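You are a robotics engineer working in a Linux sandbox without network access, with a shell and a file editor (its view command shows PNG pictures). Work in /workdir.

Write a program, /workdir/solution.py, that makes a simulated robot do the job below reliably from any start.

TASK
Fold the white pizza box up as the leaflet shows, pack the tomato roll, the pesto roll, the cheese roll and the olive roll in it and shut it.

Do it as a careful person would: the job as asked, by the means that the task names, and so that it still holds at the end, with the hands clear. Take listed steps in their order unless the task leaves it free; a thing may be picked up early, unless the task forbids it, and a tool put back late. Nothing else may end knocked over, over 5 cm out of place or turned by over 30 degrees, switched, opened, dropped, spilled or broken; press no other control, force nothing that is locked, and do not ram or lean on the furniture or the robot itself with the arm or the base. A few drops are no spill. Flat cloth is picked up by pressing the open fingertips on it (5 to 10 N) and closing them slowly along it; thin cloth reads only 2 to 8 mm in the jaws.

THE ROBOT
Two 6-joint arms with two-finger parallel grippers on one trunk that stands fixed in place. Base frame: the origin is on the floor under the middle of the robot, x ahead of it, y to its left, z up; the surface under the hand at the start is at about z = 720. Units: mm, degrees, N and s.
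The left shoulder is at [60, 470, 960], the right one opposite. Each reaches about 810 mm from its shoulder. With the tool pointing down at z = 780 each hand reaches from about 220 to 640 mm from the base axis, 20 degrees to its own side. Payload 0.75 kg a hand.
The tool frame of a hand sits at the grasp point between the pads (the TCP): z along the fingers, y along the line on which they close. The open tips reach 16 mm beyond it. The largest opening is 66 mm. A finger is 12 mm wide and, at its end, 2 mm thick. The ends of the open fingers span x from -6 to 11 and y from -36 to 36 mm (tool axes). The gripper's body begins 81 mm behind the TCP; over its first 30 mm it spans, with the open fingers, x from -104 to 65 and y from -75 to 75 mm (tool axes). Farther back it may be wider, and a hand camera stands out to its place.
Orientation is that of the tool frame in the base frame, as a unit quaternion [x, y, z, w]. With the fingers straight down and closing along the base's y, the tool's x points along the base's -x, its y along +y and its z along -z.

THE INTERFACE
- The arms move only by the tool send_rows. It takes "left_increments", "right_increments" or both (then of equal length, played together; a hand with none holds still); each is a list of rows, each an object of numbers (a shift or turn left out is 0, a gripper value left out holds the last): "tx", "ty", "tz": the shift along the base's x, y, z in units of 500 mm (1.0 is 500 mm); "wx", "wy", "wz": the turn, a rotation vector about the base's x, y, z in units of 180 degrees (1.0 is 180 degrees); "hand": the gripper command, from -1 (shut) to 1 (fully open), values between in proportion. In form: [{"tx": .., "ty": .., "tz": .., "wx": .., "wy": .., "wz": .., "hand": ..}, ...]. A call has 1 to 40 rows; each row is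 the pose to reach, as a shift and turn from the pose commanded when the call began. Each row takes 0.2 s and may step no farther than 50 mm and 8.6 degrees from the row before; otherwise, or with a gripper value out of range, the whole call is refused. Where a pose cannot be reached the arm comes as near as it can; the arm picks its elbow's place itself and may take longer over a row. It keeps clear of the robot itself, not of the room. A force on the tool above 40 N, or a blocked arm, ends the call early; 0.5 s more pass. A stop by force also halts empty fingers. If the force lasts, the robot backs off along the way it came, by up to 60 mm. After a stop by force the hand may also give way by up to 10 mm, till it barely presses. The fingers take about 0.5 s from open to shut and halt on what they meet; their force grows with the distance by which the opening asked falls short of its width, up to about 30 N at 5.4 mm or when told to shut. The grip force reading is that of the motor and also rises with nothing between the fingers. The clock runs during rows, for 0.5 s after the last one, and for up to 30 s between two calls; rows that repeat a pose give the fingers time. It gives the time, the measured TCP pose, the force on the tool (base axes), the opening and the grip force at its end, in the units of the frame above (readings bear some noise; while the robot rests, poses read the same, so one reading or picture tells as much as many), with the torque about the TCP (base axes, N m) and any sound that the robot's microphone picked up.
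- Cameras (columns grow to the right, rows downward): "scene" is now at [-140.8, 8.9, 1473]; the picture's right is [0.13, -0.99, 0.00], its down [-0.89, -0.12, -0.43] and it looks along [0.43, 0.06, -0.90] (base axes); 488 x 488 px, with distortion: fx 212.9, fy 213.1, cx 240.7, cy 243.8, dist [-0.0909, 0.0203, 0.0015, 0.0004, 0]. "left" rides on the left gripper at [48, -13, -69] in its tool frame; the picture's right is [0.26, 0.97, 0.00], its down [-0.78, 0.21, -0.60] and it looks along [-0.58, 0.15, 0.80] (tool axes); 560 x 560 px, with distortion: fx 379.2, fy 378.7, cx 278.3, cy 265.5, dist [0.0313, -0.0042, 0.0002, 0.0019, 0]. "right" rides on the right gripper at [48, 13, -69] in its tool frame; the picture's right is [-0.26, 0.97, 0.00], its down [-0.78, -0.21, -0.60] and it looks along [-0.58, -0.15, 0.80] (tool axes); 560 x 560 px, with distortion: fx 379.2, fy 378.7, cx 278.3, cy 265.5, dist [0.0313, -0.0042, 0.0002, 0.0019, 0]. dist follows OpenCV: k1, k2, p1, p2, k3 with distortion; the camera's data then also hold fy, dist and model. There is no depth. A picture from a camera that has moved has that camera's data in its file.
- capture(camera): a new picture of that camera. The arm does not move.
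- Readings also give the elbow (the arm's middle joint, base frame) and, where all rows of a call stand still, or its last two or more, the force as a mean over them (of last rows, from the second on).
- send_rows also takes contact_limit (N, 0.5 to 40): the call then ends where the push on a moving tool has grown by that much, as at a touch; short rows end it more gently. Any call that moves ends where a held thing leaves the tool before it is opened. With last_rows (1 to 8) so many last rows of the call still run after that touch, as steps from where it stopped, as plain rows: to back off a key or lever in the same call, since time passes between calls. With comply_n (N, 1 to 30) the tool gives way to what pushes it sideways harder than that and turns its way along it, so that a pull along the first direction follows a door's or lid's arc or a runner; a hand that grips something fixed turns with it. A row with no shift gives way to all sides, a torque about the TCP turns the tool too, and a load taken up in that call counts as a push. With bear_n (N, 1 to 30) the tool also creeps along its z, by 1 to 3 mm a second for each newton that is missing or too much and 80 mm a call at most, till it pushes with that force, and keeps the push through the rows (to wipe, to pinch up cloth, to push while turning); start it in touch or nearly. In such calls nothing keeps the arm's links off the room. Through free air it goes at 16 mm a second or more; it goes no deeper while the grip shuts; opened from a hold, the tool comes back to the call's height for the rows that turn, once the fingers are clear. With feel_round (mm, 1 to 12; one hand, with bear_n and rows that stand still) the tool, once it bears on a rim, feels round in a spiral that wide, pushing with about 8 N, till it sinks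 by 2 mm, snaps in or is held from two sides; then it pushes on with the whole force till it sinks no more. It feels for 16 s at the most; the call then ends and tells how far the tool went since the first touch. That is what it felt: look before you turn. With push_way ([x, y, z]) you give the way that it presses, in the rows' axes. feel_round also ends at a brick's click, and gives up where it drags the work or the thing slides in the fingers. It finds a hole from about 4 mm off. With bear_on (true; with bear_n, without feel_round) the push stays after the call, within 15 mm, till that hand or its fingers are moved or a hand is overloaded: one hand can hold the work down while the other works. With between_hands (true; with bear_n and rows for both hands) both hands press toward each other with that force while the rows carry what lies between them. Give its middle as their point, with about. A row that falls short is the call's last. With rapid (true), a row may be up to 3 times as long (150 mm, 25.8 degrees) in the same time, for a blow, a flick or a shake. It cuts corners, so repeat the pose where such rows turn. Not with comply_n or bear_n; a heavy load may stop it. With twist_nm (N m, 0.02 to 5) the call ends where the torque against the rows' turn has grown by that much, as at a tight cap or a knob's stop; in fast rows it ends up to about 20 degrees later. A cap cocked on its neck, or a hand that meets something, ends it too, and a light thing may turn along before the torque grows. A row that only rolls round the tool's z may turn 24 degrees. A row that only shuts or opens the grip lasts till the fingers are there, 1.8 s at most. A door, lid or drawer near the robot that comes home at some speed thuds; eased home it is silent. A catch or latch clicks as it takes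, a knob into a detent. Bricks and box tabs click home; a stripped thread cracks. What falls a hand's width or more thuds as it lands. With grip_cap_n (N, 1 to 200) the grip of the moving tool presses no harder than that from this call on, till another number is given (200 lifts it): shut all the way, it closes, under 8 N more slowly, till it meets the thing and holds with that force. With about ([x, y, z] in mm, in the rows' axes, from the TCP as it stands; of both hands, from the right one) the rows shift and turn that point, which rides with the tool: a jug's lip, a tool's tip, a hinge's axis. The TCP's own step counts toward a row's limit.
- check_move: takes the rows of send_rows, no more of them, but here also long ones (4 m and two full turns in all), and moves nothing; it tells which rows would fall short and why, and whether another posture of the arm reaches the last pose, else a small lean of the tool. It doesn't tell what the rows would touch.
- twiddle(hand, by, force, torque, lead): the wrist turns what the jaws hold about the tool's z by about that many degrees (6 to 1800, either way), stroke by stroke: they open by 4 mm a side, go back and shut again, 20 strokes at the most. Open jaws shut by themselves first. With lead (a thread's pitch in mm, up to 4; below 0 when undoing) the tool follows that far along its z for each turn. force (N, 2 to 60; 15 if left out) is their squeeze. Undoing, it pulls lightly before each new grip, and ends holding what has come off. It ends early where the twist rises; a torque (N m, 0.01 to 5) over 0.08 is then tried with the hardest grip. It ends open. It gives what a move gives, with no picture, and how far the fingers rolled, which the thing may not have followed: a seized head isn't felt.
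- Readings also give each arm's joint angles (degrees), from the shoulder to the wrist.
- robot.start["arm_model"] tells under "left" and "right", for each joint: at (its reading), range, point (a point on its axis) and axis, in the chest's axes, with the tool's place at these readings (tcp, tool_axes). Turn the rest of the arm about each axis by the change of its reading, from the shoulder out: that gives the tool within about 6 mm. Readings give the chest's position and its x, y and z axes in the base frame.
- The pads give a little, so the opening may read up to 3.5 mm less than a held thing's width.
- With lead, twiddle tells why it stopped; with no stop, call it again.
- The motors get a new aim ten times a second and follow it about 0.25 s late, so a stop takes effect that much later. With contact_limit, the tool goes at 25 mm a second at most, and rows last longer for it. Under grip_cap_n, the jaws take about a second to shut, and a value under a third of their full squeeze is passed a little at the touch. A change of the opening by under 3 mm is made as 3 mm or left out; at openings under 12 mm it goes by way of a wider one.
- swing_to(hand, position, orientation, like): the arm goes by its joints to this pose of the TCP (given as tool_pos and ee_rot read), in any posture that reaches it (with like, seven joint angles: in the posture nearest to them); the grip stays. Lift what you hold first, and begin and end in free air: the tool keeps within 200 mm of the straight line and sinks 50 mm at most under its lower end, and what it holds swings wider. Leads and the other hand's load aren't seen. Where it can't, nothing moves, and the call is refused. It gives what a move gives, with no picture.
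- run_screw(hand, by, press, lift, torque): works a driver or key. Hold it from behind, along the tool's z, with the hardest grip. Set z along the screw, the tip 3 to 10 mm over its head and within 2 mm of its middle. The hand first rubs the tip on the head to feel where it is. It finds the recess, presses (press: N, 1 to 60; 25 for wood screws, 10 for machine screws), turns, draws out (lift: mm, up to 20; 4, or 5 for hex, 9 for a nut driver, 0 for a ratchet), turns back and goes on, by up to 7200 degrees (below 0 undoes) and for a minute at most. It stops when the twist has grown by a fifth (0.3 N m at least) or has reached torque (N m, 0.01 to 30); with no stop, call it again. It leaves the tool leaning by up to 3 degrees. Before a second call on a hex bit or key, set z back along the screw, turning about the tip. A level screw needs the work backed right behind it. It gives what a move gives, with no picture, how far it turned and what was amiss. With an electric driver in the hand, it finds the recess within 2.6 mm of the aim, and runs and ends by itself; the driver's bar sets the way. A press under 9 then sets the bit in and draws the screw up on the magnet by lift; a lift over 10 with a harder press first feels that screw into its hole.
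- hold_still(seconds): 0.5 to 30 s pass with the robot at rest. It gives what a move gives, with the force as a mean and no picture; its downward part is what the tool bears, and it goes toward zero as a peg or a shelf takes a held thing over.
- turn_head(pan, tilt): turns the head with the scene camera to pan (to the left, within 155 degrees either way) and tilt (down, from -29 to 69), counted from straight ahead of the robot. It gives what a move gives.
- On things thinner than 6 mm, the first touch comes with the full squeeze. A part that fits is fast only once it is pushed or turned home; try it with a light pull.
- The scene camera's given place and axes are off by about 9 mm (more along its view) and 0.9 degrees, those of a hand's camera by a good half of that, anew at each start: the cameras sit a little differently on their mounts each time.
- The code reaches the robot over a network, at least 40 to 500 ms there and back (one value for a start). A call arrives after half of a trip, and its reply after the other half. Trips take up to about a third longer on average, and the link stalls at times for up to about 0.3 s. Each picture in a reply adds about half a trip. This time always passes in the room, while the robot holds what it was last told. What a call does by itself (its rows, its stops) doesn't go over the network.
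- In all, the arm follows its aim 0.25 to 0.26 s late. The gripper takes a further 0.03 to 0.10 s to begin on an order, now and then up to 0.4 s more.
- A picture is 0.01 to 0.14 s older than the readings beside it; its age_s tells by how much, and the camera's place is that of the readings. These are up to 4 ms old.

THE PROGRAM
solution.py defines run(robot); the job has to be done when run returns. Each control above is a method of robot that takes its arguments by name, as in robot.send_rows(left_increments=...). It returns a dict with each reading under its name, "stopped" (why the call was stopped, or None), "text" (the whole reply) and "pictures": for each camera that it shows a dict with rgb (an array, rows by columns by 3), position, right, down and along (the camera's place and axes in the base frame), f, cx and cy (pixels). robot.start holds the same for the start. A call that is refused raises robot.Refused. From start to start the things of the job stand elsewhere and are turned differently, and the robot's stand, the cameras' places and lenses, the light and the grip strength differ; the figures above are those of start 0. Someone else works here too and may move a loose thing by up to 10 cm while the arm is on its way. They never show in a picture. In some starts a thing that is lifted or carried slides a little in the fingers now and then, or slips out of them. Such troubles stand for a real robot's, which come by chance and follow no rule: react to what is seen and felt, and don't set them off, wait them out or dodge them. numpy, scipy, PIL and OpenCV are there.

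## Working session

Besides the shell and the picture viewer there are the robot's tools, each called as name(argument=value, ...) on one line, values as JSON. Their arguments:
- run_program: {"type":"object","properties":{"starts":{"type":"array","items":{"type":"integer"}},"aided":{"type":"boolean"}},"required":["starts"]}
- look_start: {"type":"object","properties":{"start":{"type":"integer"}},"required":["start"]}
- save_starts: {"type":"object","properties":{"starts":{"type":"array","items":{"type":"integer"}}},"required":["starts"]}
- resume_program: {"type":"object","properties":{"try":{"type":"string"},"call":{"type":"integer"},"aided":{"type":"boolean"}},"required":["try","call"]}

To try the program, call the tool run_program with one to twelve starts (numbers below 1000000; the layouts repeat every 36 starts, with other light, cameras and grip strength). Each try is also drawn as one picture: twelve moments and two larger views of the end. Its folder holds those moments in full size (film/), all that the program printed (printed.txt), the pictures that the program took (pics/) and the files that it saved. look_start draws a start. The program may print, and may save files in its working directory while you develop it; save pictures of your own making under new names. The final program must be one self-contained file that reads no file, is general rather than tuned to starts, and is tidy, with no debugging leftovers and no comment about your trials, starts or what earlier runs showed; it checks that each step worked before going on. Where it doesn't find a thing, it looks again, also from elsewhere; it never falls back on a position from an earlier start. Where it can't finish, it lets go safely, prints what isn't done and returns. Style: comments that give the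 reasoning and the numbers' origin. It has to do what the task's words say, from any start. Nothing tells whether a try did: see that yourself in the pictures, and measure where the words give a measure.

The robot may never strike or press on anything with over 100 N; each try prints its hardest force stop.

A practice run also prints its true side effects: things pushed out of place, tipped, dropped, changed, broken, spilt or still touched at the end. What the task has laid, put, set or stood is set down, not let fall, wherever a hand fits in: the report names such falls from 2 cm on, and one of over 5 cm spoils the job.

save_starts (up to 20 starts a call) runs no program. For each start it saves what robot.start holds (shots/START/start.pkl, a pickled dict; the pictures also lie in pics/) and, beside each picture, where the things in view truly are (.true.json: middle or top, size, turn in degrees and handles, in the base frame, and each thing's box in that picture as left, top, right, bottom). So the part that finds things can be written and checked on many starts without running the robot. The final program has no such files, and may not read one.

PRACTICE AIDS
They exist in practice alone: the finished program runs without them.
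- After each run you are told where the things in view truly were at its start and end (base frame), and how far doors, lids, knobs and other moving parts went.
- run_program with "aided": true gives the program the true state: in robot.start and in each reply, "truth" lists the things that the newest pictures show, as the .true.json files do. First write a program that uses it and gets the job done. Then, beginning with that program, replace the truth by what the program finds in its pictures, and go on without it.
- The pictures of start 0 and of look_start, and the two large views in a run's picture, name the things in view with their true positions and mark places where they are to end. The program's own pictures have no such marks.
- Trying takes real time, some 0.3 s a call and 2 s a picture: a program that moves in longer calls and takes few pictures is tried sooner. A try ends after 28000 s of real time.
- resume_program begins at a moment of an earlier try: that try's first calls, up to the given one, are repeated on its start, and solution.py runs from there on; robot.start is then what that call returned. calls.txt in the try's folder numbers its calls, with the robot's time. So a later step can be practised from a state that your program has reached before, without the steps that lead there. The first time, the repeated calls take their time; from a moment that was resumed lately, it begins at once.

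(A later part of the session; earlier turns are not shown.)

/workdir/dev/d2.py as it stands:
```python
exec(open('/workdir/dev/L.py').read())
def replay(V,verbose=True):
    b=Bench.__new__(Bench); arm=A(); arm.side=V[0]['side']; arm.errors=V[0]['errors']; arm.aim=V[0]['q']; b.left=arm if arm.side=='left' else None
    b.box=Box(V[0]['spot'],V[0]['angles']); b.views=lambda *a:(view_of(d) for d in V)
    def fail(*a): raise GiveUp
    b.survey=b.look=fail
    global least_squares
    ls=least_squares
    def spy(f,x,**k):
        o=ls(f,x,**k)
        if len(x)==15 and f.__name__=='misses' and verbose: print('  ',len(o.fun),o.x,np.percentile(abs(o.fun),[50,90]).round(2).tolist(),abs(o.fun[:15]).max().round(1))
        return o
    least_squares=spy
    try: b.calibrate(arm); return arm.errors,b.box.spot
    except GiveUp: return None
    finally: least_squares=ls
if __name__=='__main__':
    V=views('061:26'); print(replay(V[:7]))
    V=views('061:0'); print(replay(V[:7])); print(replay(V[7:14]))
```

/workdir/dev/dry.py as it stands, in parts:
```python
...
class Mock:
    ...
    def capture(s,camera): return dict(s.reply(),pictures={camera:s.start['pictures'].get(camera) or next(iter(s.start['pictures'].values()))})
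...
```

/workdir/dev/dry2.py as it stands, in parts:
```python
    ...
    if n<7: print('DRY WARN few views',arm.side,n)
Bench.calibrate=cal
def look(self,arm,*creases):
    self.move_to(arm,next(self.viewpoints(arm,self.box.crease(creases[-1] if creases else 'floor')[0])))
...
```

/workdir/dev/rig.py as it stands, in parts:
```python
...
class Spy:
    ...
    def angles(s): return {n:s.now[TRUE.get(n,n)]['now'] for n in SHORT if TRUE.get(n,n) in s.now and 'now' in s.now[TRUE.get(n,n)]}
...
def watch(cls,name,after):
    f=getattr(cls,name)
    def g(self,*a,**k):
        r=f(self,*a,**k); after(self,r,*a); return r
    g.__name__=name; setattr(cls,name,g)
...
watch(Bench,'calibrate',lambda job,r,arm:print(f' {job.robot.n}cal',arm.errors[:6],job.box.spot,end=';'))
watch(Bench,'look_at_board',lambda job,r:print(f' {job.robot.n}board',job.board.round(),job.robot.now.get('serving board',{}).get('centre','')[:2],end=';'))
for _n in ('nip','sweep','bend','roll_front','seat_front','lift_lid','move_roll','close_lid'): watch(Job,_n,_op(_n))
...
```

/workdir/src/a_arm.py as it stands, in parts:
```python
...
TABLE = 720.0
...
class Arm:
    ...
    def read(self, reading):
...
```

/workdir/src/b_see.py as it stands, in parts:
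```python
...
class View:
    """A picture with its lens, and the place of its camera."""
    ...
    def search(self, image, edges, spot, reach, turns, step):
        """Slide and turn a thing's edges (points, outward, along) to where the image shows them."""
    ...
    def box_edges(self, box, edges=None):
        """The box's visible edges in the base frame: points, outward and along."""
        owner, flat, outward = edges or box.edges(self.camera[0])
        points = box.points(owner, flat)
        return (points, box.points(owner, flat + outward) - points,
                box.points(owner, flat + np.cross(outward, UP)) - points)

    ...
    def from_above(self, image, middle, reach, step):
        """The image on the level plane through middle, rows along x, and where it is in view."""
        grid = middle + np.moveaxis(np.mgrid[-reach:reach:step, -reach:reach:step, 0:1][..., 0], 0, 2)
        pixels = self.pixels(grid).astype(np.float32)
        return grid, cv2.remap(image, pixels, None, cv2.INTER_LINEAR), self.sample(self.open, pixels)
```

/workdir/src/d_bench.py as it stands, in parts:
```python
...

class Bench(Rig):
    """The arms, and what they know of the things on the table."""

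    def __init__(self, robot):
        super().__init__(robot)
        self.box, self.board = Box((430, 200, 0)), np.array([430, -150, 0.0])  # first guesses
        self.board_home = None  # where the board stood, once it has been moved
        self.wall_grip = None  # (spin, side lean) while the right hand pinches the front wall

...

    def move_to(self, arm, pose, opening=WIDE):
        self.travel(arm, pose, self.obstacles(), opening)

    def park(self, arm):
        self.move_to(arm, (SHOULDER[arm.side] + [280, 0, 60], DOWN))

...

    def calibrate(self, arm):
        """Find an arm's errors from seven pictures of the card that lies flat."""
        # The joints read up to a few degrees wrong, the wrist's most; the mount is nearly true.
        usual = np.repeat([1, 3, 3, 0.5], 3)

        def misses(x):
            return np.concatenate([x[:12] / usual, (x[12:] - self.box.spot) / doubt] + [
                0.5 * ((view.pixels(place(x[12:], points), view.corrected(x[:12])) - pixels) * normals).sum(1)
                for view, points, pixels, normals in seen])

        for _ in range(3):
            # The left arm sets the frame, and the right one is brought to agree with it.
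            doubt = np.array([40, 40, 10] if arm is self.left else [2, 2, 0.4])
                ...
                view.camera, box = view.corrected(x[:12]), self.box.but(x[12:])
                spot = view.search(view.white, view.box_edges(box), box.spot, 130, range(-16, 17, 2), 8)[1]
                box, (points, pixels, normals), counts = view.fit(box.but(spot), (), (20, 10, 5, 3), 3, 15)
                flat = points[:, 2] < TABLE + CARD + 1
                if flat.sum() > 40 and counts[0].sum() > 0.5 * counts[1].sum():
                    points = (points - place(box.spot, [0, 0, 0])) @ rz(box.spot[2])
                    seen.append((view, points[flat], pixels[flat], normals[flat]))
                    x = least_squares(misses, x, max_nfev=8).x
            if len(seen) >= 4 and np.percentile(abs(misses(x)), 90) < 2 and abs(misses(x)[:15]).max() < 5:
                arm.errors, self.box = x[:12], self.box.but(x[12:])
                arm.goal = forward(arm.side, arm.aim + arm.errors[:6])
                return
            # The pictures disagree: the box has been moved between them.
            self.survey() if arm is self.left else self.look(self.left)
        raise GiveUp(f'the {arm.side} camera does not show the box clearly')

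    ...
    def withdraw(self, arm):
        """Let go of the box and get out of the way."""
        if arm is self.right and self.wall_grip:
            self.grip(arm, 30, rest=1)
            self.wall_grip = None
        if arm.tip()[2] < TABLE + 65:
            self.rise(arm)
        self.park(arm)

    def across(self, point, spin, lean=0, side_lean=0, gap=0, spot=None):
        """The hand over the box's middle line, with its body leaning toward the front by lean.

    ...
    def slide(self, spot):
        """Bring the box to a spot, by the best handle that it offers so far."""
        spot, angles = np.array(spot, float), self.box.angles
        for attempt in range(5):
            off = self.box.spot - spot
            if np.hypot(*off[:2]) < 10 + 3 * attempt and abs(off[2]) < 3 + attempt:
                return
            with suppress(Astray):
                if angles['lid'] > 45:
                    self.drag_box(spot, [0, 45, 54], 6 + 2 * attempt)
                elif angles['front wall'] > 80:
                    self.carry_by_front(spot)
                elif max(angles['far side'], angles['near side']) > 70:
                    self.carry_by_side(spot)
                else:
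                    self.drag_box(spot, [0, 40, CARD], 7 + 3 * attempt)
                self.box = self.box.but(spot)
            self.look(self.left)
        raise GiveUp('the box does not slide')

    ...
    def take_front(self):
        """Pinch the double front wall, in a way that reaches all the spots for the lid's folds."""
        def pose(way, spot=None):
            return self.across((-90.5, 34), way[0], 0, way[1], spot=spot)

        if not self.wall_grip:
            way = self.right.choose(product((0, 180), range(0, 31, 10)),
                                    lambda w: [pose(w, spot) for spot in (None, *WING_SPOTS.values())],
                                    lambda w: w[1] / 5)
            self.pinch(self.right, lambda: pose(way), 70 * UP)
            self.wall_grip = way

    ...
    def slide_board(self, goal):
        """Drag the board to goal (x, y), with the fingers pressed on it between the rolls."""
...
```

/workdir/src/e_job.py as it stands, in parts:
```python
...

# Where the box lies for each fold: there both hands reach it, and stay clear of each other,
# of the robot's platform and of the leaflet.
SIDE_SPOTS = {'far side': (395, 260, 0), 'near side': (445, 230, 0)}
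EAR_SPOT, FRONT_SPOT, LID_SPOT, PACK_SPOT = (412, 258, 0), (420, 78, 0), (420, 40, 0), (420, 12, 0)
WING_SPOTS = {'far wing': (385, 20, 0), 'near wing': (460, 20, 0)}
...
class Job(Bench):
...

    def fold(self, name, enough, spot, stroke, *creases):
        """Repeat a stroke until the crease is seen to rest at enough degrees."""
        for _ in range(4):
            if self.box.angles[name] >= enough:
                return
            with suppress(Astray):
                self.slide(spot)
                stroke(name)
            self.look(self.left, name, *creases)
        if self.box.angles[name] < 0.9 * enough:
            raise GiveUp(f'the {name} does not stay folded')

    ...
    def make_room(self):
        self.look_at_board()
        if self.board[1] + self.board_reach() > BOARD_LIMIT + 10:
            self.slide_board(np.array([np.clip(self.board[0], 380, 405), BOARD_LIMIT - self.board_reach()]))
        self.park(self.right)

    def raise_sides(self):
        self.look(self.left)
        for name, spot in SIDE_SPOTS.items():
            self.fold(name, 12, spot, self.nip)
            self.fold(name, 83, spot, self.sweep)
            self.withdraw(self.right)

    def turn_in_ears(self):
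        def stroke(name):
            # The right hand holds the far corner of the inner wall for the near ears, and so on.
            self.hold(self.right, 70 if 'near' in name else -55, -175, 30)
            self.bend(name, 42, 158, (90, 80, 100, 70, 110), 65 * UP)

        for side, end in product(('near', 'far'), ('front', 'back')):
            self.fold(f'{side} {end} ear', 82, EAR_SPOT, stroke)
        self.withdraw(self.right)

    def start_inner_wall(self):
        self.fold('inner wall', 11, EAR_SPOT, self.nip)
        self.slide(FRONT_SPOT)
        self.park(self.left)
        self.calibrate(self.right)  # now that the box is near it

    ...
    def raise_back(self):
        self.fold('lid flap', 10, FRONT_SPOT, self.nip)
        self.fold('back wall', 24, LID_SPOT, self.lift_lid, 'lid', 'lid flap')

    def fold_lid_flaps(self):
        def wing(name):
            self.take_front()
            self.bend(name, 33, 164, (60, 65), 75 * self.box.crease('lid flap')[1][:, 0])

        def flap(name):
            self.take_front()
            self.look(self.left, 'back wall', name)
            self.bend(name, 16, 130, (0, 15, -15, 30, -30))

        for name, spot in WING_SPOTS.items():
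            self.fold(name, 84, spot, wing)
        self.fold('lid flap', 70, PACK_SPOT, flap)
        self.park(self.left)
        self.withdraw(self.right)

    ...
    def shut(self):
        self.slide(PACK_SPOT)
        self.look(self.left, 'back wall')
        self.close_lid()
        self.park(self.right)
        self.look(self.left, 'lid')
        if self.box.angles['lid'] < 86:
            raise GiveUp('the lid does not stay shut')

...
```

```bash
cd /workdir && python3 - <<'E'
import re
def sub(f,a,b,n=1):
    s=open(f).read(); assert s.count(a)>=1,(f,a); open(f,'w').write(s.replace(a,b) if n==0 else s.replace(a,b,n))
B='src/d_bench.py'; J='src/e_job.py'
sub(B,'''class Bench(Rig):''','''# Where the box lies for each piece of work: there both hands reach it, and stay clear of each
# other, of the robot's platform and of the leaflet.
SPOTS = {'far side': (395, 260), 'near side': (445, 230), 'ears': (412, 258), 'front wall': (420, 78),
         'back wall': (420, 40), 'far wing': (385, 20), 'near wing': (460, 20), 'rolls': (420, 12)}
BOARD_LIMIT = -160  # at those spots the blank and the right hand need the table down to this y


class Bench(Rig):''')
sub(B,'''        self.board_home = None''','''        self.edge = 0  # the x of the table's near edge
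        self.board_home = None''')
sub(B,'''    def move_to(self''','''    def spot_for(self, work):
        """The usual spot, or one farther out and nearer the right hand where the table begins late."""
        x, y = SPOTS[work]
        # The floor has to lie on the table, and to start the near side a finger beyond it too.
        out = max(0, self.edge + (175 if work == 'near side' else 100) - x)
        return np.array([x + out, y - out * (y > 200), 0])

    def move_to(self''')
sub(B,'''    def calibrate(self, arm):''','''    def find_table_edge(self):
        """The nearest line along y from which on the head's picture is a third brighter."""
        view = View(self.robot.capture(camera='scene')['pictures']['scene'])
        # That camera is off by up to 25 mm on the table; the box, whose spot is known, shows by how much.
        seen = view.search(view.white, view.box_edges(self.box), self.box.spot, 44, range(-4, 5, 2), 4)[1]
        off = np.clip(seen[0] - self.box.spot[0], -25, 25)
        grid, rgb, _ = view.from_above(view.rgb, np.array([420 + off, 200, TABLE]), 400, 4)
        brightness, x = np.log(rgb[..., 0] + 10), grid[:-3, 0, 0] + 6 - off
        rise = np.median(brightness[3:] - brightness[:-3], 1)
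        self.edge = x[(rise > 0.3) & (x < self.box.spot[0] - 80) & (x < 400)].max(initial=0)

    def calibrate(self, arm):''')
sub(B,'''        # The joints read up to a few degrees wrong, the wrist's most; the mount is nearly true.
        usual = np.repeat([1, 3, 3, 0.5], 3)
''','''        # The joints read up to a few degrees wrong, the wrist's most. The camera sits some
        # millimetres off on its mount, most along its view, and half a degree askew.
        usual = np.array([1, 1, 1, 3, 3, 3, 4, 4, 7, 0.5, 0.5, 0.5])
''')
sub(B,'abs(misses(x)[:15]).max() < 5','abs(misses(x)[12:15]).max() < 5')
sub(B,'''for spot in (None, *WING_SPOTS.values())],''','''for spot in spots],''')
sub(B,'''        if not self.wall_grip:
            way = self.right.choose''','''        if not self.wall_grip:
            spots = self.box.spot, self.spot_for('far wing'), self.spot_for('near wing')
            way = self.right.choose''')
s=open(J).read()
a=s.index('# Where the box lies for each fold'); b=s.index('SLOTS =')
s=s[:a]+s[b:]
s=s.replace('def fold(self, name, enough, spot, stroke, *creases)','def fold(self, name, enough, work, stroke, *creases)').replace('''                self.slide(spot)
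                stroke(name)''','''                self.slide(self.spot_for(work))
                stroke(name)''')
s=s.replace('''            self.park(arm)

    def board_reach''','''            self.park(arm)
        self.find_table_edge()

    def board_reach''')
s=s.replace('''            self.slide_board(np.array([np.clip(self.board[0], 380, 405), BOARD_LIMIT - self.board_reach()]))''','''            x = max(np.clip(self.board[0], 380, 405), self.edge + 100)
            self.slide_board(np.array([x, BOARD_LIMIT - self.board_reach()]))''')
s=s.replace('''        for name, spot in SIDE_SPOTS.items():
            self.fold(name, 12, spot, self.nip)
            self.fold(name, 83, spot, self.sweep)''','''        for name in ('far side', 'near side'):
            self.fold(name, 12, name, self.nip)
            self.fold(name, 83, name, self.sweep)''')
s=s.replace("82, EAR_SPOT,","82, 'ears',").replace("11, EAR_SPOT,","11, 'ears',").replace("self.slide(FRONT_SPOT)","self.slide(self.spot_for('front wall'))").replace("10, FRONT_SPOT,","10, 'front wall',").replace("24, LID_SPOT,","24, 'back wall',")
s=s.replace('''        for name, spot in WING_SPOTS.items():
            self.fold(name, 84, spot, wing)''','''        for name in ('far wing', 'near wing'):
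            self.fold(name, 84, name, wing)''').replace("70, PACK_SPOT,","70, 'rolls',").replace("self.slide(PACK_SPOT)","self.slide(self.spot_for('rolls'))")
open(J,'w').write(s)
sub('dev/dry2.py',"Bench.calibrate=cal","Bench.calibrate=cal\nBench.find_table_edge=lambda self:setattr(self,'edge',int(os.environ.get('EDGE') or {0:290,5:298,14:298,20:298,26:302,29:286,33:286,19:342,21:338,34:342}.get(int(s),242)))")
sub('dev/rig.py',"watch(Bench,'look_at_board'","watch(Bench,'find_table_edge',lambda job,r:print(' edge',job.edge,end=';'))\nwatch(Bench,'look_at_board'")
E
grep -n "_SPOT" src/*; dev/mk; for s in 0 26 19 21 34 14; do echo $s; done | xargs -P2 -I{} sh -c 'python3 dev/dry2.py {} | grep -E "FAILED|WARN|DRY" | sed "s/^/{} /"'; EDGE=355 python3 dev/dry2.py 19 | tail -3; python3 dev/d2.py | grep -v "^  "
```

```text
0 DRY OK 406 calls 846 s
26  surveyDRY WARN few views right 6
26 DRY OK 405 calls 844 s
19 FAILED 71 GiveUp('the left hand cannot reach [544. 165. 760.]') ['raise_sides:1281', 'fold:1148', 'slide:1037', 'g:1632', 'carry_by_side:1066', 'choose:316'] 
19 DRY OK 71 calls 157 s
21 FAILED 150 GiveUp('the left hand cannot reach [540. 104. 830.]') ['turn_in_ears:1292', 'fold:1149', 'stroke:1289', 'g:1632', 'bend:1248', 'choose:316'] 
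21 DRY OK 150 calls 311 s
34 FAILED 71 GiveUp('the left hand cannot reach [544. 165. 760.]') ['raise_sides:1281', 'fold:1148', 'slide:1037', 'g:1632', 'carry_by_side:1066', 'choose:316'] 
34 DRY OK 71 calls 154 s
14 DRY OK 406 calls 833 s
 nip
FAILED 60 GiveUp('the left hand cannot reach [578. 176. 743.]') ['raise_sides:1282', 'fold:1149', 'g:1632', 'sweep:1221', 'choose:316'] 
DRY OK 60 calls 130 s
(array([-0. ,  0.4, -0.7, -2.4,  2.4, -0.7, -2.1,  3.4, 17.2,  0.3, -0.4, -0. ]), array([506.4, 381.2,  33.6]))
(array([ 0.1,  0.1, -0.1, -2.6, -0.5, -2.7, -0.1,  0.4,  1.1, -0. , -0.5,  0.1]), array([468.8, 356. ,   6.5]))
(array([-0. ,  0. ,  0.3,  0.2, -0.5,  1. , -0.7, -0.7,  4.5, -0.2, -0.2,  0. ]), array([465.5, 350.9,   6. ]))
```

```bash
cd /workdir && sed -i 's/        out = max(0, self.edge + (175 if work == .near side. else 100) - x)/        out = max(0, self.edge + {"near side": M1, "rolls": 100}.get(work, M2) - x)/; s/y - out \* (y > 200), 0/y - KK * out * (y > 200), 0/' src/d_bench.py && dev/mk && sed -i '0,/^SPOTS/s//import os;M1,M2,KK=eval(os.environ["P"])\nSPOTS/' solution.py && for P in 170,70,0 170,70,.3 170,70,.5 170,85,0 170,85,.3 170,85,.5; do for E in 305 352; do echo "$P $E"; done; done | xargs -P2 -L1 sh -c 'P=$0 EDGE=$1 python3 dev/dry2.py 19 | grep -E "FAILED|WARN|DRY" | sed "s/^/$0 $1 /"'
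```

```text
170,70,0 352 FAILED 92 GiveUp('the right hand cannot reach [525.  98. 739.]') ['raise_sides:1283', 'fold:1150', 'g:1633', 'sweep:1221', 'hold:1002', 'choose:316'] 
170,70,0 352 DRY OK 92 calls 197 s
170,70,0 305 DRY OK 406 calls 845 s
170,70,.3 352 FAILED 92 GiveUp('the right hand cannot reach [525.  75. 739.]') ['raise_sides:1283', 'fold:1150', 'g:1633', 'sweep:1221', 'hold:1002', 'choose:316'] 
170,70,.3 352 DRY OK 92 calls 196 s
170,70,.3 305 DRY OK 406 calls 845 s
170,70,.5 352 FAILED 71 GiveUp('the left hand cannot reach [524. 198. 760.]') ['raise_sides:1282', 'fold:1149', 'slide:1038', 'g:1633', 'carry_by_side:1067', 'choose:316'] 
170,70,.5 352 DRY OK 71 calls 157 s
170,70,.5 305 DRY OK 406 calls 845 s
170,85,0 305 DRY OK 406 calls 845 s
170,85,0 352 FAILED 92 GiveUp('the right hand cannot reach [525.  98. 739.]') ['raise_sides:1283', 'fold:1150', 'g:1633', 'sweep:1221', 'hold:1002', 'choose:316'] 
170,85,0 352 DRY OK 92 calls 197 s
170,85,.3 352 FAILED 92 GiveUp('the right hand cannot reach [525.  75. 739.]') ['raise_sides:1283', 'fold:1150', 'g:1633', 'sweep:1221', 'hold:1002', 'choose:316'] 
170,85,.3 352 DRY OK 92 calls 196 s
170,85,.3 305 DRY OK 406 calls 845 s
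170,85,.5 352 FAILED 71 GiveUp('the left hand cannot reach [539. 191. 760.]') ['raise_sides:1282', 'fold:1149', 'slide:1038', 'g:1633', 'carry_by_side:1067', 'choose:316'] 
170,85,.5 352 DRY OK 71 calls 156 s
170,85,.5 305 DRY OK 406 calls 845 s
```

```bash
cd /workdir && python3 - <<'E'
def sub(f,a,b,n=1):
    s=open(f).read(); assert s.count(a)>=1,(f,a); open(f,'w').write(s.replace(a,b) if n==0 else s.replace(a,b,n))
B='src/d_bench.py'; J='src/e_job.py'
s=open(B).read()
a=s.index('    def spot_for'); b=s.index('    def move_to')
s=s[:a]+'''    def spot_for(self, work):
        x, y, inside = SPOTS[work]
        return np.array([max(x, self.edge + inside), y, 0])

'''+s[b:]
a=s.index('# Where the box lies for each'); b=s.index('BOARD_LIMIT =')
s=s[:a]+'''# Where the box lies for each piece of work: there both hands reach it, and stay clear of each
# other, of the robot's platform and of the leaflet. The third number is how far inside the
# table's near edge its middle has to be, for the fingers to have the table under them.
SPOTS = {'start far side': (395, 260, 75), 'far side': (395, 260, 75),
         'start near side': (445, 230, 172), 'near side': (445, 230, 75),
         'ears': (412, 258, 75), 'front wall': (420, 78, 75), 'back wall': (420, 40, 75),
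         'far wing': (385, 20, 50), 'near wing': (460, 20, 75), 'rolls': (420, 12, 100)}
'''+s[b:]
s=s.replace("elif max(angles['far side'], angles['near side']) > 70:","elif angles['far side'] > 70 and max(spot[0], self.box.spot[0]) < 485:")
open(B,'w').write(s)
sub(J,"self.fold(name, 12, name, self.nip)","self.fold(name, 12, 'start ' + name, self.nip)")
E
dev/mk; for E in 280 305 318 335 355; do echo "$E"; done | xargs -P2 -L1 sh -c 'EDGE=$0 python3 dev/dry2.py 19 | grep -E "FAILED|WARN|DRY" | sed "s/^/$0 /"'
```

```text
305 DRY OK 414 calls 860 s
280 DRY OK 406 calls 845 s
318 DRY OK 416 calls 858 s
335 DRY OK 416 calls 859 s
355 DRY OK 414 calls 850 s
```

```bash
cd /workdir && dev/mk
```

```text
(no output)
```

run_program(starts=[26,111,127], aided=true)

```text
start 26: the program ran to its end; ended at 186 s after 127 calls; force stops 0; side effects: roll board was pushed out of place; picture: runs/062_start26/film.png
truly, at the start (base frame, mm): white pizza box middle [510.0, 374.0, 721.0], turned 34.0 degrees; tomato roll middle [505.0, -56.0, 742.0], turned -108.0 degrees; white pizza box inside top [509.0, 375.0, 723.0], turned 34.0 degrees; pesto roll middle [532.0, 29.0, 742.0], turned -28.0 degrees; cheese roll middle [413.0, -27.0, 742.0], turned 52.0 degrees; olive roll middle [441.0, 59.0, 742.0], turned 132.0 degrees; white pizza box left side middle [406.0, 305.0, 721.0], turned to 0.0 degrees (shut 90.0, open 0.0); white pizza box left back ear middle [340.0, 404.0, 721.0], turned to 0.0 degrees (shut 90.0, open 0.0); serving board middle [473.0, 1.0, 726.0], turned -108.0 degrees; white pizza box left front ear middle [472.0, 205.0, 721.0], turned to -0.0 degrees (shut 90.0, open 0.0); white pizza box back wall middle [444.0,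 474.0, 721.0], turned to -0.0 degrees (shut 90.0, open 0.0); white pizza box front wall middle [576.0, 274.0, 721.0], turned to -0.0 degrees (shut 90.0, open 0.0); white pizza box wall top middle [592.0, 250.0, 721.0], turned to -0.0 degrees (shut 90.0, open 0.0); white pizza box left lid wing middle [283.0, 509.0, 721.0], turned to 0.0 degrees (shut 90.0, open 0.0); white pizza box inner wall middle [608.0, 226.0, 721.0], turned to -0.0 degrees (shut 90.0, open 0.0); white pizza box lid middle [380.0, 569.0, 721.0], turned to 0.0 degrees (shut 90.0, open 0.0)
truly, at the end (base frame, mm): white pizza box middle [407.0, 262.0, 722.0], turned 19.0 degrees; tomato roll middle [431.0, -343.0, 742.0], turned -108.0 degrees; white pizza box inside top [407.0, 264.0, 723.0], turned 19.0 degrees; pesto roll middle [458.0, -257.0, 742.0], turned -28.0 degrees; cheese roll middle [339.0, -314.0, 742.0], turned 52.0 degrees; olive roll middle [367.0, -228.0, 742.0], turned 132.0 degrees; white pizza box left back ear middle [251.0, 334.0, 722.0], turned to 0.0 degrees (shut 90.0, open 0.0); white pizza box left side middle [289.0, 222.0, 722.0], turned to 0.1 degrees (shut 90.0, open 0.0); white pizza box back wall middle [368.0, 375.0, 722.0], turned to -0.0 degrees (shut 90.0, open 0.0); white pizza box left lid wing middle [222.0, 450.0, 722.0], turned to 0.0 degrees (shut 90.0, open 0.0); white pizza box left front ear middle [328.0, 108.0, 722.0], turned to 0.1 degrees (shut 90.0, open 0.0); white pizza box lid middle [331.0, 484.0, 721.0], turned to 0.0 degrees (shut 90.0, open 0.0); white pizza box front wall middle [446.0, 149.0, 722.0], turned to 0.0 degrees (shut 90.0, open 0.0); white pizza box right back ear middle [486.0, 415.0, 722.0], turned to 0.0 degrees (shut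 90.0, open 0.0); white pizza box wall top middle [456.0, 122.0, 722.0], turned to -0.0 degrees (shut 90.0, open 0.0); white pizza box right side middle [525.0, 303.0, 722.0], turned to 0.0 degrees (shut 90.0, open 0.0)
truly, parts that move: white pizza box left side turns from 90 (shut) to 0 (open) degrees: 0 at the start, 0 to 0.1 on the way, 0.1 at the end; white pizza box left back ear turns from 90 (shut) to 0 (open) degrees: 0 at the start, 0 to 0 on the way, 0 at the end; white pizza box left front ear turns from 90 (shut) to 0 (open) degrees: -0 at the start, -0 to 0.1 on the way, 0.1 at the end; white pizza box back wall turns from 90 (shut) to 0 (open) degrees: -0 at the start, -0 to -0 on the way, -0 at the end; white pizza box front wall turns from 90 (shut) to 0 (open) degrees: -0 at the start, -0 to -0 on the way, 0 at the end; white pizza box wall top turns from 90 (shut) to 0 (open) degrees: -0 at the start, -0 to -0 on the way, -0 at the end; white pizza box left lid wing turns from 90 (shut) to 0 (open) degrees: 0 at the start, 0 to 0 on the way, 0 at the end; white pizza box inner wall turns from 90 (shut) to 0 (open) degrees: -0 at the start, -0 to -0 on the way, 0 at the end
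 survey 17cal [-0.   0.3 -0.7 -2.3  2.3 -0.6] [506.1 380.9  33.7]; 30cal [ 0.6  0.2 -1.  -0.4 -0.1  2.7] [505.9 378.2  34.3]; edge 286.0;
== get_ready ck32 t58 [510.0, 374.0] y34 
 34board [479.   4. -18.] [473.0, 1.0]; 36board [469.   6. -18.] [473.0, 1.0]; 47board [ 418. -273.  -16.] [405.0, -275.0]; 58board [ 402. -266.  -22.] [399.0, -279.0]; 69board [ 410. -284.  -17.] [399.0, -286.0];
== make_room ck70 t111 [510.0, 374.0] y34 
 72lookl [-4  7  0]; drag_box 83lookl [-3  5  0]; drag_box 94lookl [-2  4  0]; drag_box 105lookl [-2  6  0]; drag_box 116lookl [-3  6  0]; drag_box 127lookl [-3  6  0];
FAILED 127 GiveUp('the box does not slide') ['raise_sides:1281', 'fold:1148', 'slide:1042'] [407.0, 262.0] y19

start 111: the program ran to its end; ended at 147 s after 94 calls; force stops 0; side effects: none; picture: runs/062_start111/film.png
truly, at the start (base frame, mm): white pizza box middle [356.0, 199.0, 721.0], turned -27.0 degrees; tomato roll middle [274.0, -241.0, 742.0], turned 101.0 degrees; white pizza box inside top [357.0, 200.0, 723.0], turned -27.0 degrees; pesto roll middle [292.0, -329.0, 742.0], turned -179.0 degrees; cheese roll middle [368.0, -223.0, 742.0], turned -99.0 degrees; olive roll middle [386.0, -311.0, 742.0], turned -19.0 degrees; white pizza box right front ear middle [412.0, 35.0, 721.0], turned to -0.0 degrees (shut 90.0, open 0.0); white pizza box wall top middle [288.0, 67.0, 721.0], turned to -0.0 degrees (shut 90.0, open 0.0); white pizza box inner wall middle [275.0, 42.0, 721.0], turned to -0.0 degrees (shut 90.0, open 0.0); serving board middle [330.0, -276.0, 726.0], turned 101.0 degrees; white pizza box front wall middle [301.0, 93.0, 721.0], turned to -0.0 degrees (shut 90.0, open 0.0); white pizza box right side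 middle [467.0, 142.0, 721.0], turned to 0.0 degrees (shut 90.0, open 0.0); teal gym shorts middle [659.0, -324.0, 754.0], its own corners (two of the hem, then the upper outer ends) [[613.0, -314.0, 721.0], [622.0, -443.0, 721.0], [726.0, -442.0, 725.0], [752.0, -294.0, 722.0]], the middle of its top edge [679.0, -400.0, 721.0], 18% lying open; white pizza box left side middle [245.0, 256.0, 721.0], turned to 0.0 degrees (shut 90.0, open 0.0); white pizza box right back ear middle [521.0, 248.0, 721.0], turned to 0.0 degrees (shut 90.0, open 0.0); white pizza box back wall middle [411.0, 305.0, 721.0], turned to -0.0 degrees (shut 90.0, open 0.0)
truly, at the end (base frame, mm): white pizza box middle [389.0, 267.0, 722.0], turned -21.0 degrees; tomato roll middle [274.0, -241.0, 742.0], turned 101.0 degrees; white pizza box inside top [390.0, 268.0, 723.0], turned -21.0 degrees; pesto roll middle [292.0, -329.0, 742.0], turned -179.0 degrees; cheese roll middle [368.0, -223.0, 742.0], turned -99.0 degrees; olive roll middle [386.0, -311.0, 742.0], turned -19.0 degrees; white pizza box left side middle [272.0, 311.0, 722.0], turned to 0.0 degrees (shut 90.0, open 0.0); white pizza box left front ear middle [230.0, 198.0, 722.0], turned to 0.0 degrees (shut 90.0, open 0.0); white pizza box left back ear middle [314.0, 422.0, 722.0], turned to 0.0 degrees (shut 90.0, open 0.0); white pizza box front wall middle [347.0, 155.0, 722.0], turned to 0.0 degrees (shut 90.0, open 0.0); white pizza box back wall middle [431.0, 379.0, 721.0], turned to -0.0 degrees (shut 90.0, open 0.0); white pizza box wall top middle [337.0, 128.0, 722.0], turned to -0.0 degrees (shut 90.0, open 0.0); white pizza box inner wall middle [327.0, 101.0, 722.0], turned to -0.0 degrees (shut 90.0, open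 0.0); white pizza box right side middle [506.0, 223.0, 722.0], turned to 0.0 degrees (shut 90.0, open 0.0); white pizza box left lid wing middle [365.0, 530.0, 722.0], turned to 0.0 degrees (shut 90.0, open 0.0); white pizza box right front ear middle [463.0, 111.0, 722.0], turned to 0.0 degrees (shut 90.0, open 0.0)
truly, parts that move: white pizza box right front ear turns from 90 (shut) to 0 (open) degrees: -0 at the start, -0 to -0 on the way, 0 at the end; white pizza box wall top turns from 90 (shut) to 0 (open) degrees: -0 at the start, -0 to -0 on the way, -0 at the end; white pizza box inner wall turns from 90 (shut) to 0 (open) degrees: -0 at the start, -0 to -0 on the way, -0 at the end; white pizza box front wall turns from 90 (shut) to 0 (open) degrees: -0 at the start, -0 to 0.1 on the way, 0 at the end; white pizza box right side turns from 90 (shut) to 0 (open) degrees: 0 at the start, 0 to 0 on the way, 0 at the end; white pizza box left side turns from 90 (shut) to 0 (open) degrees: 0 at the start, 0 to 0 on the way, 0 at the end; white pizza box right back ear turns from 90 (shut) to 0 (open) degrees: 0 at the start, 0 to 0 on the way, 0 at the end; white pizza box back wall turns from 90 (shut) to 0 (open) degrees: -0 at the start, -0 to -0 on the way, -0 at the end
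 survey 17cal [-0.1 -0.2  0.2  2.1  1.7 -0. ] [345.9 194.8 -27.4]; 32cal [ 0.9  0.4  0.2 -2.5  1.2 -0.1] [348.5 196.3 -26.7]; edge 226.0;
== get_ready ck34 t63 [356.0, 199.0] y-27 
 36board [ 337. -276.   12.] [330.0, -276.0];
== make_room ck37 t69 [356.0, 199.0] y-27 
 39lookl [-10  -5   0]; drag_box 50lookl [-9 -5  0]; drag_box 61lookl [-9 -5  0]; drag_box 72lookl [-10  -5   0]; drag_box 83lookl [-10  -6   0]; drag_box 94lookl [-9 -5  0];
FAILED 94 GiveUp('the box does not slide') ['raise_sides:1281', 'fold:1148', 'slide:1042'] [389.0, 267.0] y-21

start 127: the program ran to its end; ended at 433 s after 259 calls; force stops 0; side effects: roll board was pushed out of place; picture: runs/062_start127/film.png
truly, at the start (base frame, mm): white pizza box middle [538.0, 346.0, 721.0], turned 5.0 degrees; tomato roll middle [553.0, -86.0, 742.0], turned -78.0 degrees; white pizza box inside top [538.0, 348.0, 723.0], turned 5.0 degrees; pesto roll middle [535.0, 2.0, 742.0], turned 2.0 degrees; cheese roll middle [459.0, -105.0, 742.0], turned 82.0 degrees; olive roll middle [441.0, -17.0, 742.0], turned 162.0 degrees; white pizza box left side middle [414.0, 336.0, 721.0], turned to 0.0 degrees (shut 90.0, open 0.0); white pizza box left front ear middle [424.0, 216.0, 721.0], turned to -0.0 degrees (shut 90.0, open 0.0); white pizza box front wall middle [548.0, 226.0, 721.0], turned to -0.0 degrees (shut 90.0, open 0.0); white pizza box wall top middle [550.0, 198.0, 721.0], turned to -0.0 degrees (shut 90.0, open 0.0); white pizza box left back ear middle [405.0, 455.0, 721.0], turned to 0.0 degrees (shut 90.0, open 0.0); white pizza box back wall middle [529.0, 465.0, 721.0], turned to -0.0 degrees (shut 90.0, open 0.0); white pizza box inner wall middle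 [553.0, 169.0, 721.0], turned to -0.0 degrees (shut 90.0, open 0.0); white pizza box right side middle [663.0, 356.0, 721.0], turned to 0.0 degrees (shut 90.0, open 0.0); white pizza box right front ear middle [672.0, 236.0, 721.0], turned to -0.0 degrees (shut 90.0, open 0.0); white pizza box right back ear middle [653.0, 475.0, 721.0], turned to 0.0 degrees (shut 90.0, open 0.0)
truly, at the end (base frame, mm): white pizza box middle [520.0, 223.0, 722.0], turned 4.0 degrees; tomato roll middle [489.0, -284.0, 742.0], turned -63.0 degrees; white pizza box inside top [520.0, 225.0, 723.0], turned 4.0 degrees; pesto roll middle [448.0, -204.0, 742.0], turned 17.0 degrees; cheese roll middle [403.0, -328.0, 742.0], turned 97.0 degrees; olive roll middle [362.0, -248.0, 742.0], turned 177.0 degrees; white pizza box left side middle [396.0, 214.0, 725.0], turned to 7.5 degrees (shut 90.0, open 0.0); white pizza box left back ear middle [387.0, 333.0, 725.0], turned to 0.0 degrees (shut 90.0, open 0.0); white pizza box left front ear middle [405.0, 94.0, 725.0], turned to 0.0 degrees (shut 90.0, open 0.0); white pizza box left lid wing middle [389.0, 452.0, 722.0], turned to 0.0 degrees (shut 90.0, open 0.0); white pizza box back wall middle [511.0, 342.0, 721.0], turned to -0.0 degrees (shut 90.0, open 0.0); white pizza box front wall middle [529.0, 103.0, 722.0], turned to 0.0 degrees (shut 90.0, open 0.0); white pizza box lid middle [503.0, 457.0, 721.0], turned to 0.0 degrees (shut 90.0, open 0.0); white pizza box wall top middle [531.0, 75.0, 722.0], turned to -0.0 degrees (shut 90.0, open 0.0); serving board middle [426.0, -266.0, 726.0], turned -63.0 degrees; white pizza box right side middle [621.0, 230.0, 747.0], turned to 85.0 degrees (shut 90.0, open 0.0)
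truly, parts that move: white pizza box left side turns from 90 (shut) to 0 (open) degrees: 0 at the start, 0 to 24.9 on the way, 7.5 at the end; white pizza box left front ear turns from 90 (shut) to 0 (open) degrees: -0 at the start, -0 to -0 on the way, 0 at the end; white pizza box front wall turns from 90 (shut) to 0 (open) degrees: -0 at the start, -0 to 0.1 on the way, 0 at the end; white pizza box wall top turns from 90 (shut) to 0 (open) degrees: -0 at the start, -0 to -0 on the way, -0 at the end; white pizza box left back ear turns from 90 (shut) to 0 (open) degrees: 0 at the start, 0 to 0.1 on the way, 0 at the end; white pizza box back wall turns from 90 (shut) to 0 (open) degrees: -0 at the start, -0 to -0 on the way, -0 at the end; white pizza box inner wall turns from 90 (shut) to 0 (open) degrees: -0 at the start, -0 to -0 on the way, 0 at the end; white pizza box right side turns from 90 (shut) to 0 (open) degrees: 0 at the start, 0 to 143.8 on the way, 85 at the end
 survey 17cal [-0.1  0.  -0.2 -0.8  2.  -3.3] [533.8 349.3   5.1]; 32cal [ 1.1  0.6 -0.4 -2.3  0.2 -1.1] [534.1 348.1   5.5]; edge 330.0;
== get_ready ck34 t60 [538.0, 346.0] y5 
 36board [502. -49.  12.] [497.0, -51.0]; 38board [492. -52.  12.] [497.0, -51.0]; 49board [ 433. -260.   26.] [427.0, -262.0]; 60board [ 433. -265.   27.] [426.0, -266.0];
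== make_room ck61 t101 [538.0, 346.0] y5 
 63lookl [-4  3  0]; drag_box 74lookl [-5  5  0]; drag_box 85lookl [-5  2  0]; nip 101lookl [-5  3  0] FS-0/0; nip 117lookl [-5  4  0] FS2/3; nip 133lookl [-5  4  0] FS16/16; sweep 149lookl [-4  4  0] FS87/86; drag_box 162lookl [-4  3  0]; nip 178lookl [-5  5  0] NS1/0; drag_box 189lookl [-5  4  0]; nip 205lookl [-5  5  0] NS4/4; drag_box 216lookl [-5  5  0]; nip 232lookl [-5  5  0] NS5/5; drag_box 243lookl [-5  4  0]; nip 259lookl [-5  5  1] NS8/8;
FAILED 259 GiveUp('the near side does not stay folded') ['raise_sides:1281', 'fold:1152'] [520.0, 223.0] y4 FS85 NS8
```

```bash
cd /workdir && ls dev && grep -n "def " dev/pipe.py dev/fold.py dev/new.py | head -80 && cat dev/tr2.py
```

```text
L.py
a1.py
a10.py
a11.py
a12.py
a13.py
a2.py
a3.py
a4.py
a5.py
a6.py
a7.py
a8.py
a9.py
b1.py
b2.py
b3.py
c1.py
c2.py
cam.py
crop.py
d1.py
d2.py
d3.py
d4.py
dry.py
dry2.py
e10.py
e11.py
e12.py
e13.py
e14.py
e15.py
e16.py
e17.py
e18.py
e19.py
e2.py
e20.py
e21.py
e22.py
e23.py
e3.py
e4.py
e5.py
e6.py
e7.py
e8.py
e9.py
fit0.py
fit1.py
fold.py
harness.py
kin.py
lay.py
lib.py
mk
mk.sh
mont.py
mot.py
new.py
obs.pkl
old_solution.py
pipe.py
replay.py
rig.py
tr.py
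tr2.py
v1.py
vis.py
dev/pipe.py:2:def st_far(spy,rig,L,R):
dev/pipe.py:5:def st_near(spy,rig,L,R):
dev/pipe.py:14:def st_ears(spy,rig,L,R):
dev/pipe.py:21:def st_nip(spy,rig,L,R):
dev/pipe.py:28:def st_hook(spy,rig,L,R):
dev/pipe.py:32:def stages(robot,run,n,*steps):
dev/pipe.py:37:def st_front(spy,rig,L,R):
dev/pipe.py:39:def tips(spy,a,b):
dev/pipe.py:40:    def note(tag):
dev/pipe.py:44:def st_roll(spy,rig,L,R): b=tbox(spy); roll_front(rig,R,b,14,tips(spy,R,b)); spy.capture(camera='right')
dev/pipe.py:45:def st_press(spy,rig,L,R):
dev/pipe.py:52:def st_press2(spy,rig,L,R):
dev/pipe.py:60:def st_ease(spy,rig,L,R):
dev/pipe.py:62:    def note(tag): t(tag); print('    ',spy.deg('front wall'),spy.deg('wall top'),spy.deg('inner wall'))
dev/pipe.py:69:def lidnote(spy,a):
dev/pipe.py:70:    def note(tag): print(spy.n,tag,f"g{a.gap:.0f}",(a.pose()[0]-a.goal[0]).round(),spy.state()[4:].replace('.0',''))
dev/pipe.py:72:def st_seat(spy,rig,L,R):
dev/pipe.py:78:def st_flapnip(spy,rig,L,R):
dev/pipe.py:85:def st_lift(spy,rig,L,R): lift_lid(rig,L,tbox(spy),spy.deg('lid flap'),quiet); spy.assume('back wall',34)
dev/pipe.py:86:def few(spy,a,*keys):
dev/pipe.py:87:    def note(tag): print(spy.n,tag,f"g{a.gap:.0f}",(a.pose()[0]-a.goal[0]).round(),*[f"{k}{spy.deg(LONG[k]):.0f}{'' if LONG[k] in spy.now else '?'}" for k in keys],spy.T['']['centre'][:2])
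dev/pipe.py:90:def slide(spy,rig,a,x,y=20):
dev/pipe.py:92:def st_wings(spy,rig,L,R):
dev/pipe.py:99:def st_flap(spy,rig,L,R):
dev/pipe.py:103:def st_pack(spy,rig,L,R):
dev/pipe.py:106:        def note(tag): print(f"{tag} g{R.gap:.0f} S{spy.last['right_grasp_force']:.1f}",(R.pose()[0]-R.goal[0]).round() if tag in('at','down') else '',spy.T[name]['centre'] if tag=='done' else '',end='\n' if tag=='done' else ' ')
dev/pipe.py:109:def st_shut(spy,rig,L,R):
dev/pipe.py:111:def only(note,*tags): return lambda t:t in tags and note(t)
dev/fold.py:2:def frame(pose,uv,out): return place(pose,[*uv,0]),rz(pose[2]+out)
dev/fold.py:3:def best_side(a,poses_of):
dev/fold.py:4:    def cost(s):
dev/fold.py:13:def drag(rig,a,pose,new,uv=(0,0)):
dev/fold.py:18:def stroke(rig,a,O,E,W,phi,goal,note=print,spots=(0,),top=42):
dev/fold.py:22:    def pose(t,e,z,g,tip=-1,o=None):
dev/fold.py:25:    def anchor():
dev/fold.py:44:def strain(a,poses):
dev/fold.py:55:def choose(a,options,poses_of,cost=lambda o:0):
dev/fold.py:59:def heading(a,p): return np.degrees(np.arctan2(*(np.asarray(p)-SH[a.h])[1::-1]))
dev/fold.py:60:def hold(rig,a,p,lean=30,force=8,opening=50):
dev/fold.py:64:def rise(rig,a,dz=90,opening=None):
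dev/fold.py:66:def fold_ear(rig,a,box,su,sv,goal,note=print,r=42,z=28,t0=-10):
dev/fold.py:68:    def pose(t,o):
dev/fold.py:75:def shift(rig,a,box,new,su):
dev/fold.py:77:    def pose(b,o): s,v,lean=o; return at(place(b,[su*101,v,28]),rz(b[2])@ry(su*4)@rx(lean)@rz(90*s)@DOWN)
dev/fold.py:81:def park(rig,a): rig.travel(a,(SH[a.h]+rz(SG[a.h]*10)@[330,0,-30],rz(SG[a.h]*10)@DOWN))
dev/fold.py:82:def chain(al,wt,iw,d):
dev/fold.py:85:def fold_front(rig,a,box,bent,note=print):
dev/fold.py:92:    def poses(o):
dev/new.py:1:def jaw(O,E,o,t,e,z,g,tip):
dev/new.py:5:def ray(a): return np.array([np.cos(np.radians(a)),np.sin(np.radians(a))])
dev/new.py:6:def slant(a,pose,up):
dev/new.py:12:def land(rig,a,pose,opening,force):
dev/new.py:15:def nip(rig,a,O,E,W,phi,note=print,spots=(0,),top=42,cap=10,force=13,bias=2.5,D=7,stops=(20,),dwell=2):
dev/new.py:19:    def tip(which): p,R=a.pose(); return (p+R@(TIP+[0,which*o[0]*a.gap/2,0])-O)@E
dev/new.py:31:def wrap(rig,a,O,E,W,phi,goal,note=print,spots=(0,),t0=-15,cap=9):
dev/new.py:33:    def roll(o,f):
dev/new.py:50:def sweep_way(W,phi,goal,t0=-6,t1=-8,step=5):
dev/new.py:57:def sweep(rig,a,O,E,W,phi,goal,options,note=print,shove=2,t0=-6,dwell=10):
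dev/new.py:70:def grip_down(rig,a,p,lean,force=14,opening=66):
dev/new.py:73:def lift_hook(rig,a,box,bent,note=print,top=42):
dev/new.py:74:    def pose(o,al):
dev/new.py:81:def push_ear(rig,a,box,su,sv,goal,note=print,r=38,z=22):
dev/new.py:82:    def row(o,f):
dev/new.py:91:def front(rig,a,box,note=print,stop=89):
dev/new.py:98:    def poses(o):
dev/new.py:108:def roll_front(rig,a,box,bent,note=print):
dev/new.py:111:    def press(al,wt,iw,d,lean,g,f,tag=None,dwell=0): W.append((tag,chain(al,wt,iw,d),lean,g,f*ray(90-al-wt-iw),dwell))
dev/new.py:112:    def pinch(wt,iw,d,z,f,tag=None):
dev/new.py:119:    def poses(o):
dev/new.py:133:def lid_frame(box,bw,lid):
dev/new.py:136:def lid_point(bw,lid,s,flap=0,d=0):
dev/new.py:140:def lift_lid(rig,a,box,bent,note=print):
dev/new.py:145:    def poses(s): return [at(place(box,[0,*I]),rz(box[2])@rx(-lean)@rz(90-90*s)@DOWN) for _,I,lean in W]
dev/new.py:152:def lid_axes(box,bw,lid):
dev/new.py:155:def bend(rig,a,O,E,r,y,t0,goal,aims,note=print,dwell=6,rest=None,gap=44,back=60,way=None):
dev/new.py:157:    def pose(o,t):
dev/new.py:165:def roll_pose(p,yaw,lean):
dev/new.py:169:def finger_points(P,gap):
dev/new.py:171:def pack(rig,a,src,box,uv,note=print):
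dev/new.py:173:    def room(P):
exec(open('/workdir/dev/L.py').read())
run,name,a,b=sys.argv[1],sys.argv[2],int(sys.argv[3]),int(sys.argv[4]); side=sys.argv[5] if len(sys.argv)>5 else 'left'
V=views(run)
for n,k,f,stack,r,T in calls(run):
    if a<=n<=b and k!='capture':
        d=[d for d in V if d['n']<=n+3][-1]; e=[d for d in V if d['side']==side and d['n']<=n+3][-1]['errors']
        arm=Arm.__new__(Arm); arm.side=side; arm.errors=e; arm.read(r); O,E=Box(d['spot'],d['angles']).crease(name)
        tips=sorted([((arm.tip(s)-O)@E+[0,0,1.5]).round(1).tolist() for s in (1,-1)]); R=E.T@arm.pose()[1]
        print(n,[x for x in stack if x not in('send','play','go')][-1],f"g{arm.gap:.1f} S{r[side+'_grasp_force']:.0f}",tips[0][::2],tips[1][::2],f"t{np.degrees(np.arctan2(R[0,2],-R[2,2])):.1f} s{np.degrees(np.arcsin(R[1,2])):.1f}",(np.array(r[side+'_contact_force'])@E).round(),T.get(TRUE.get(name,name),['?'])[0],T.get('',[0,'??'])[1][:2])
```

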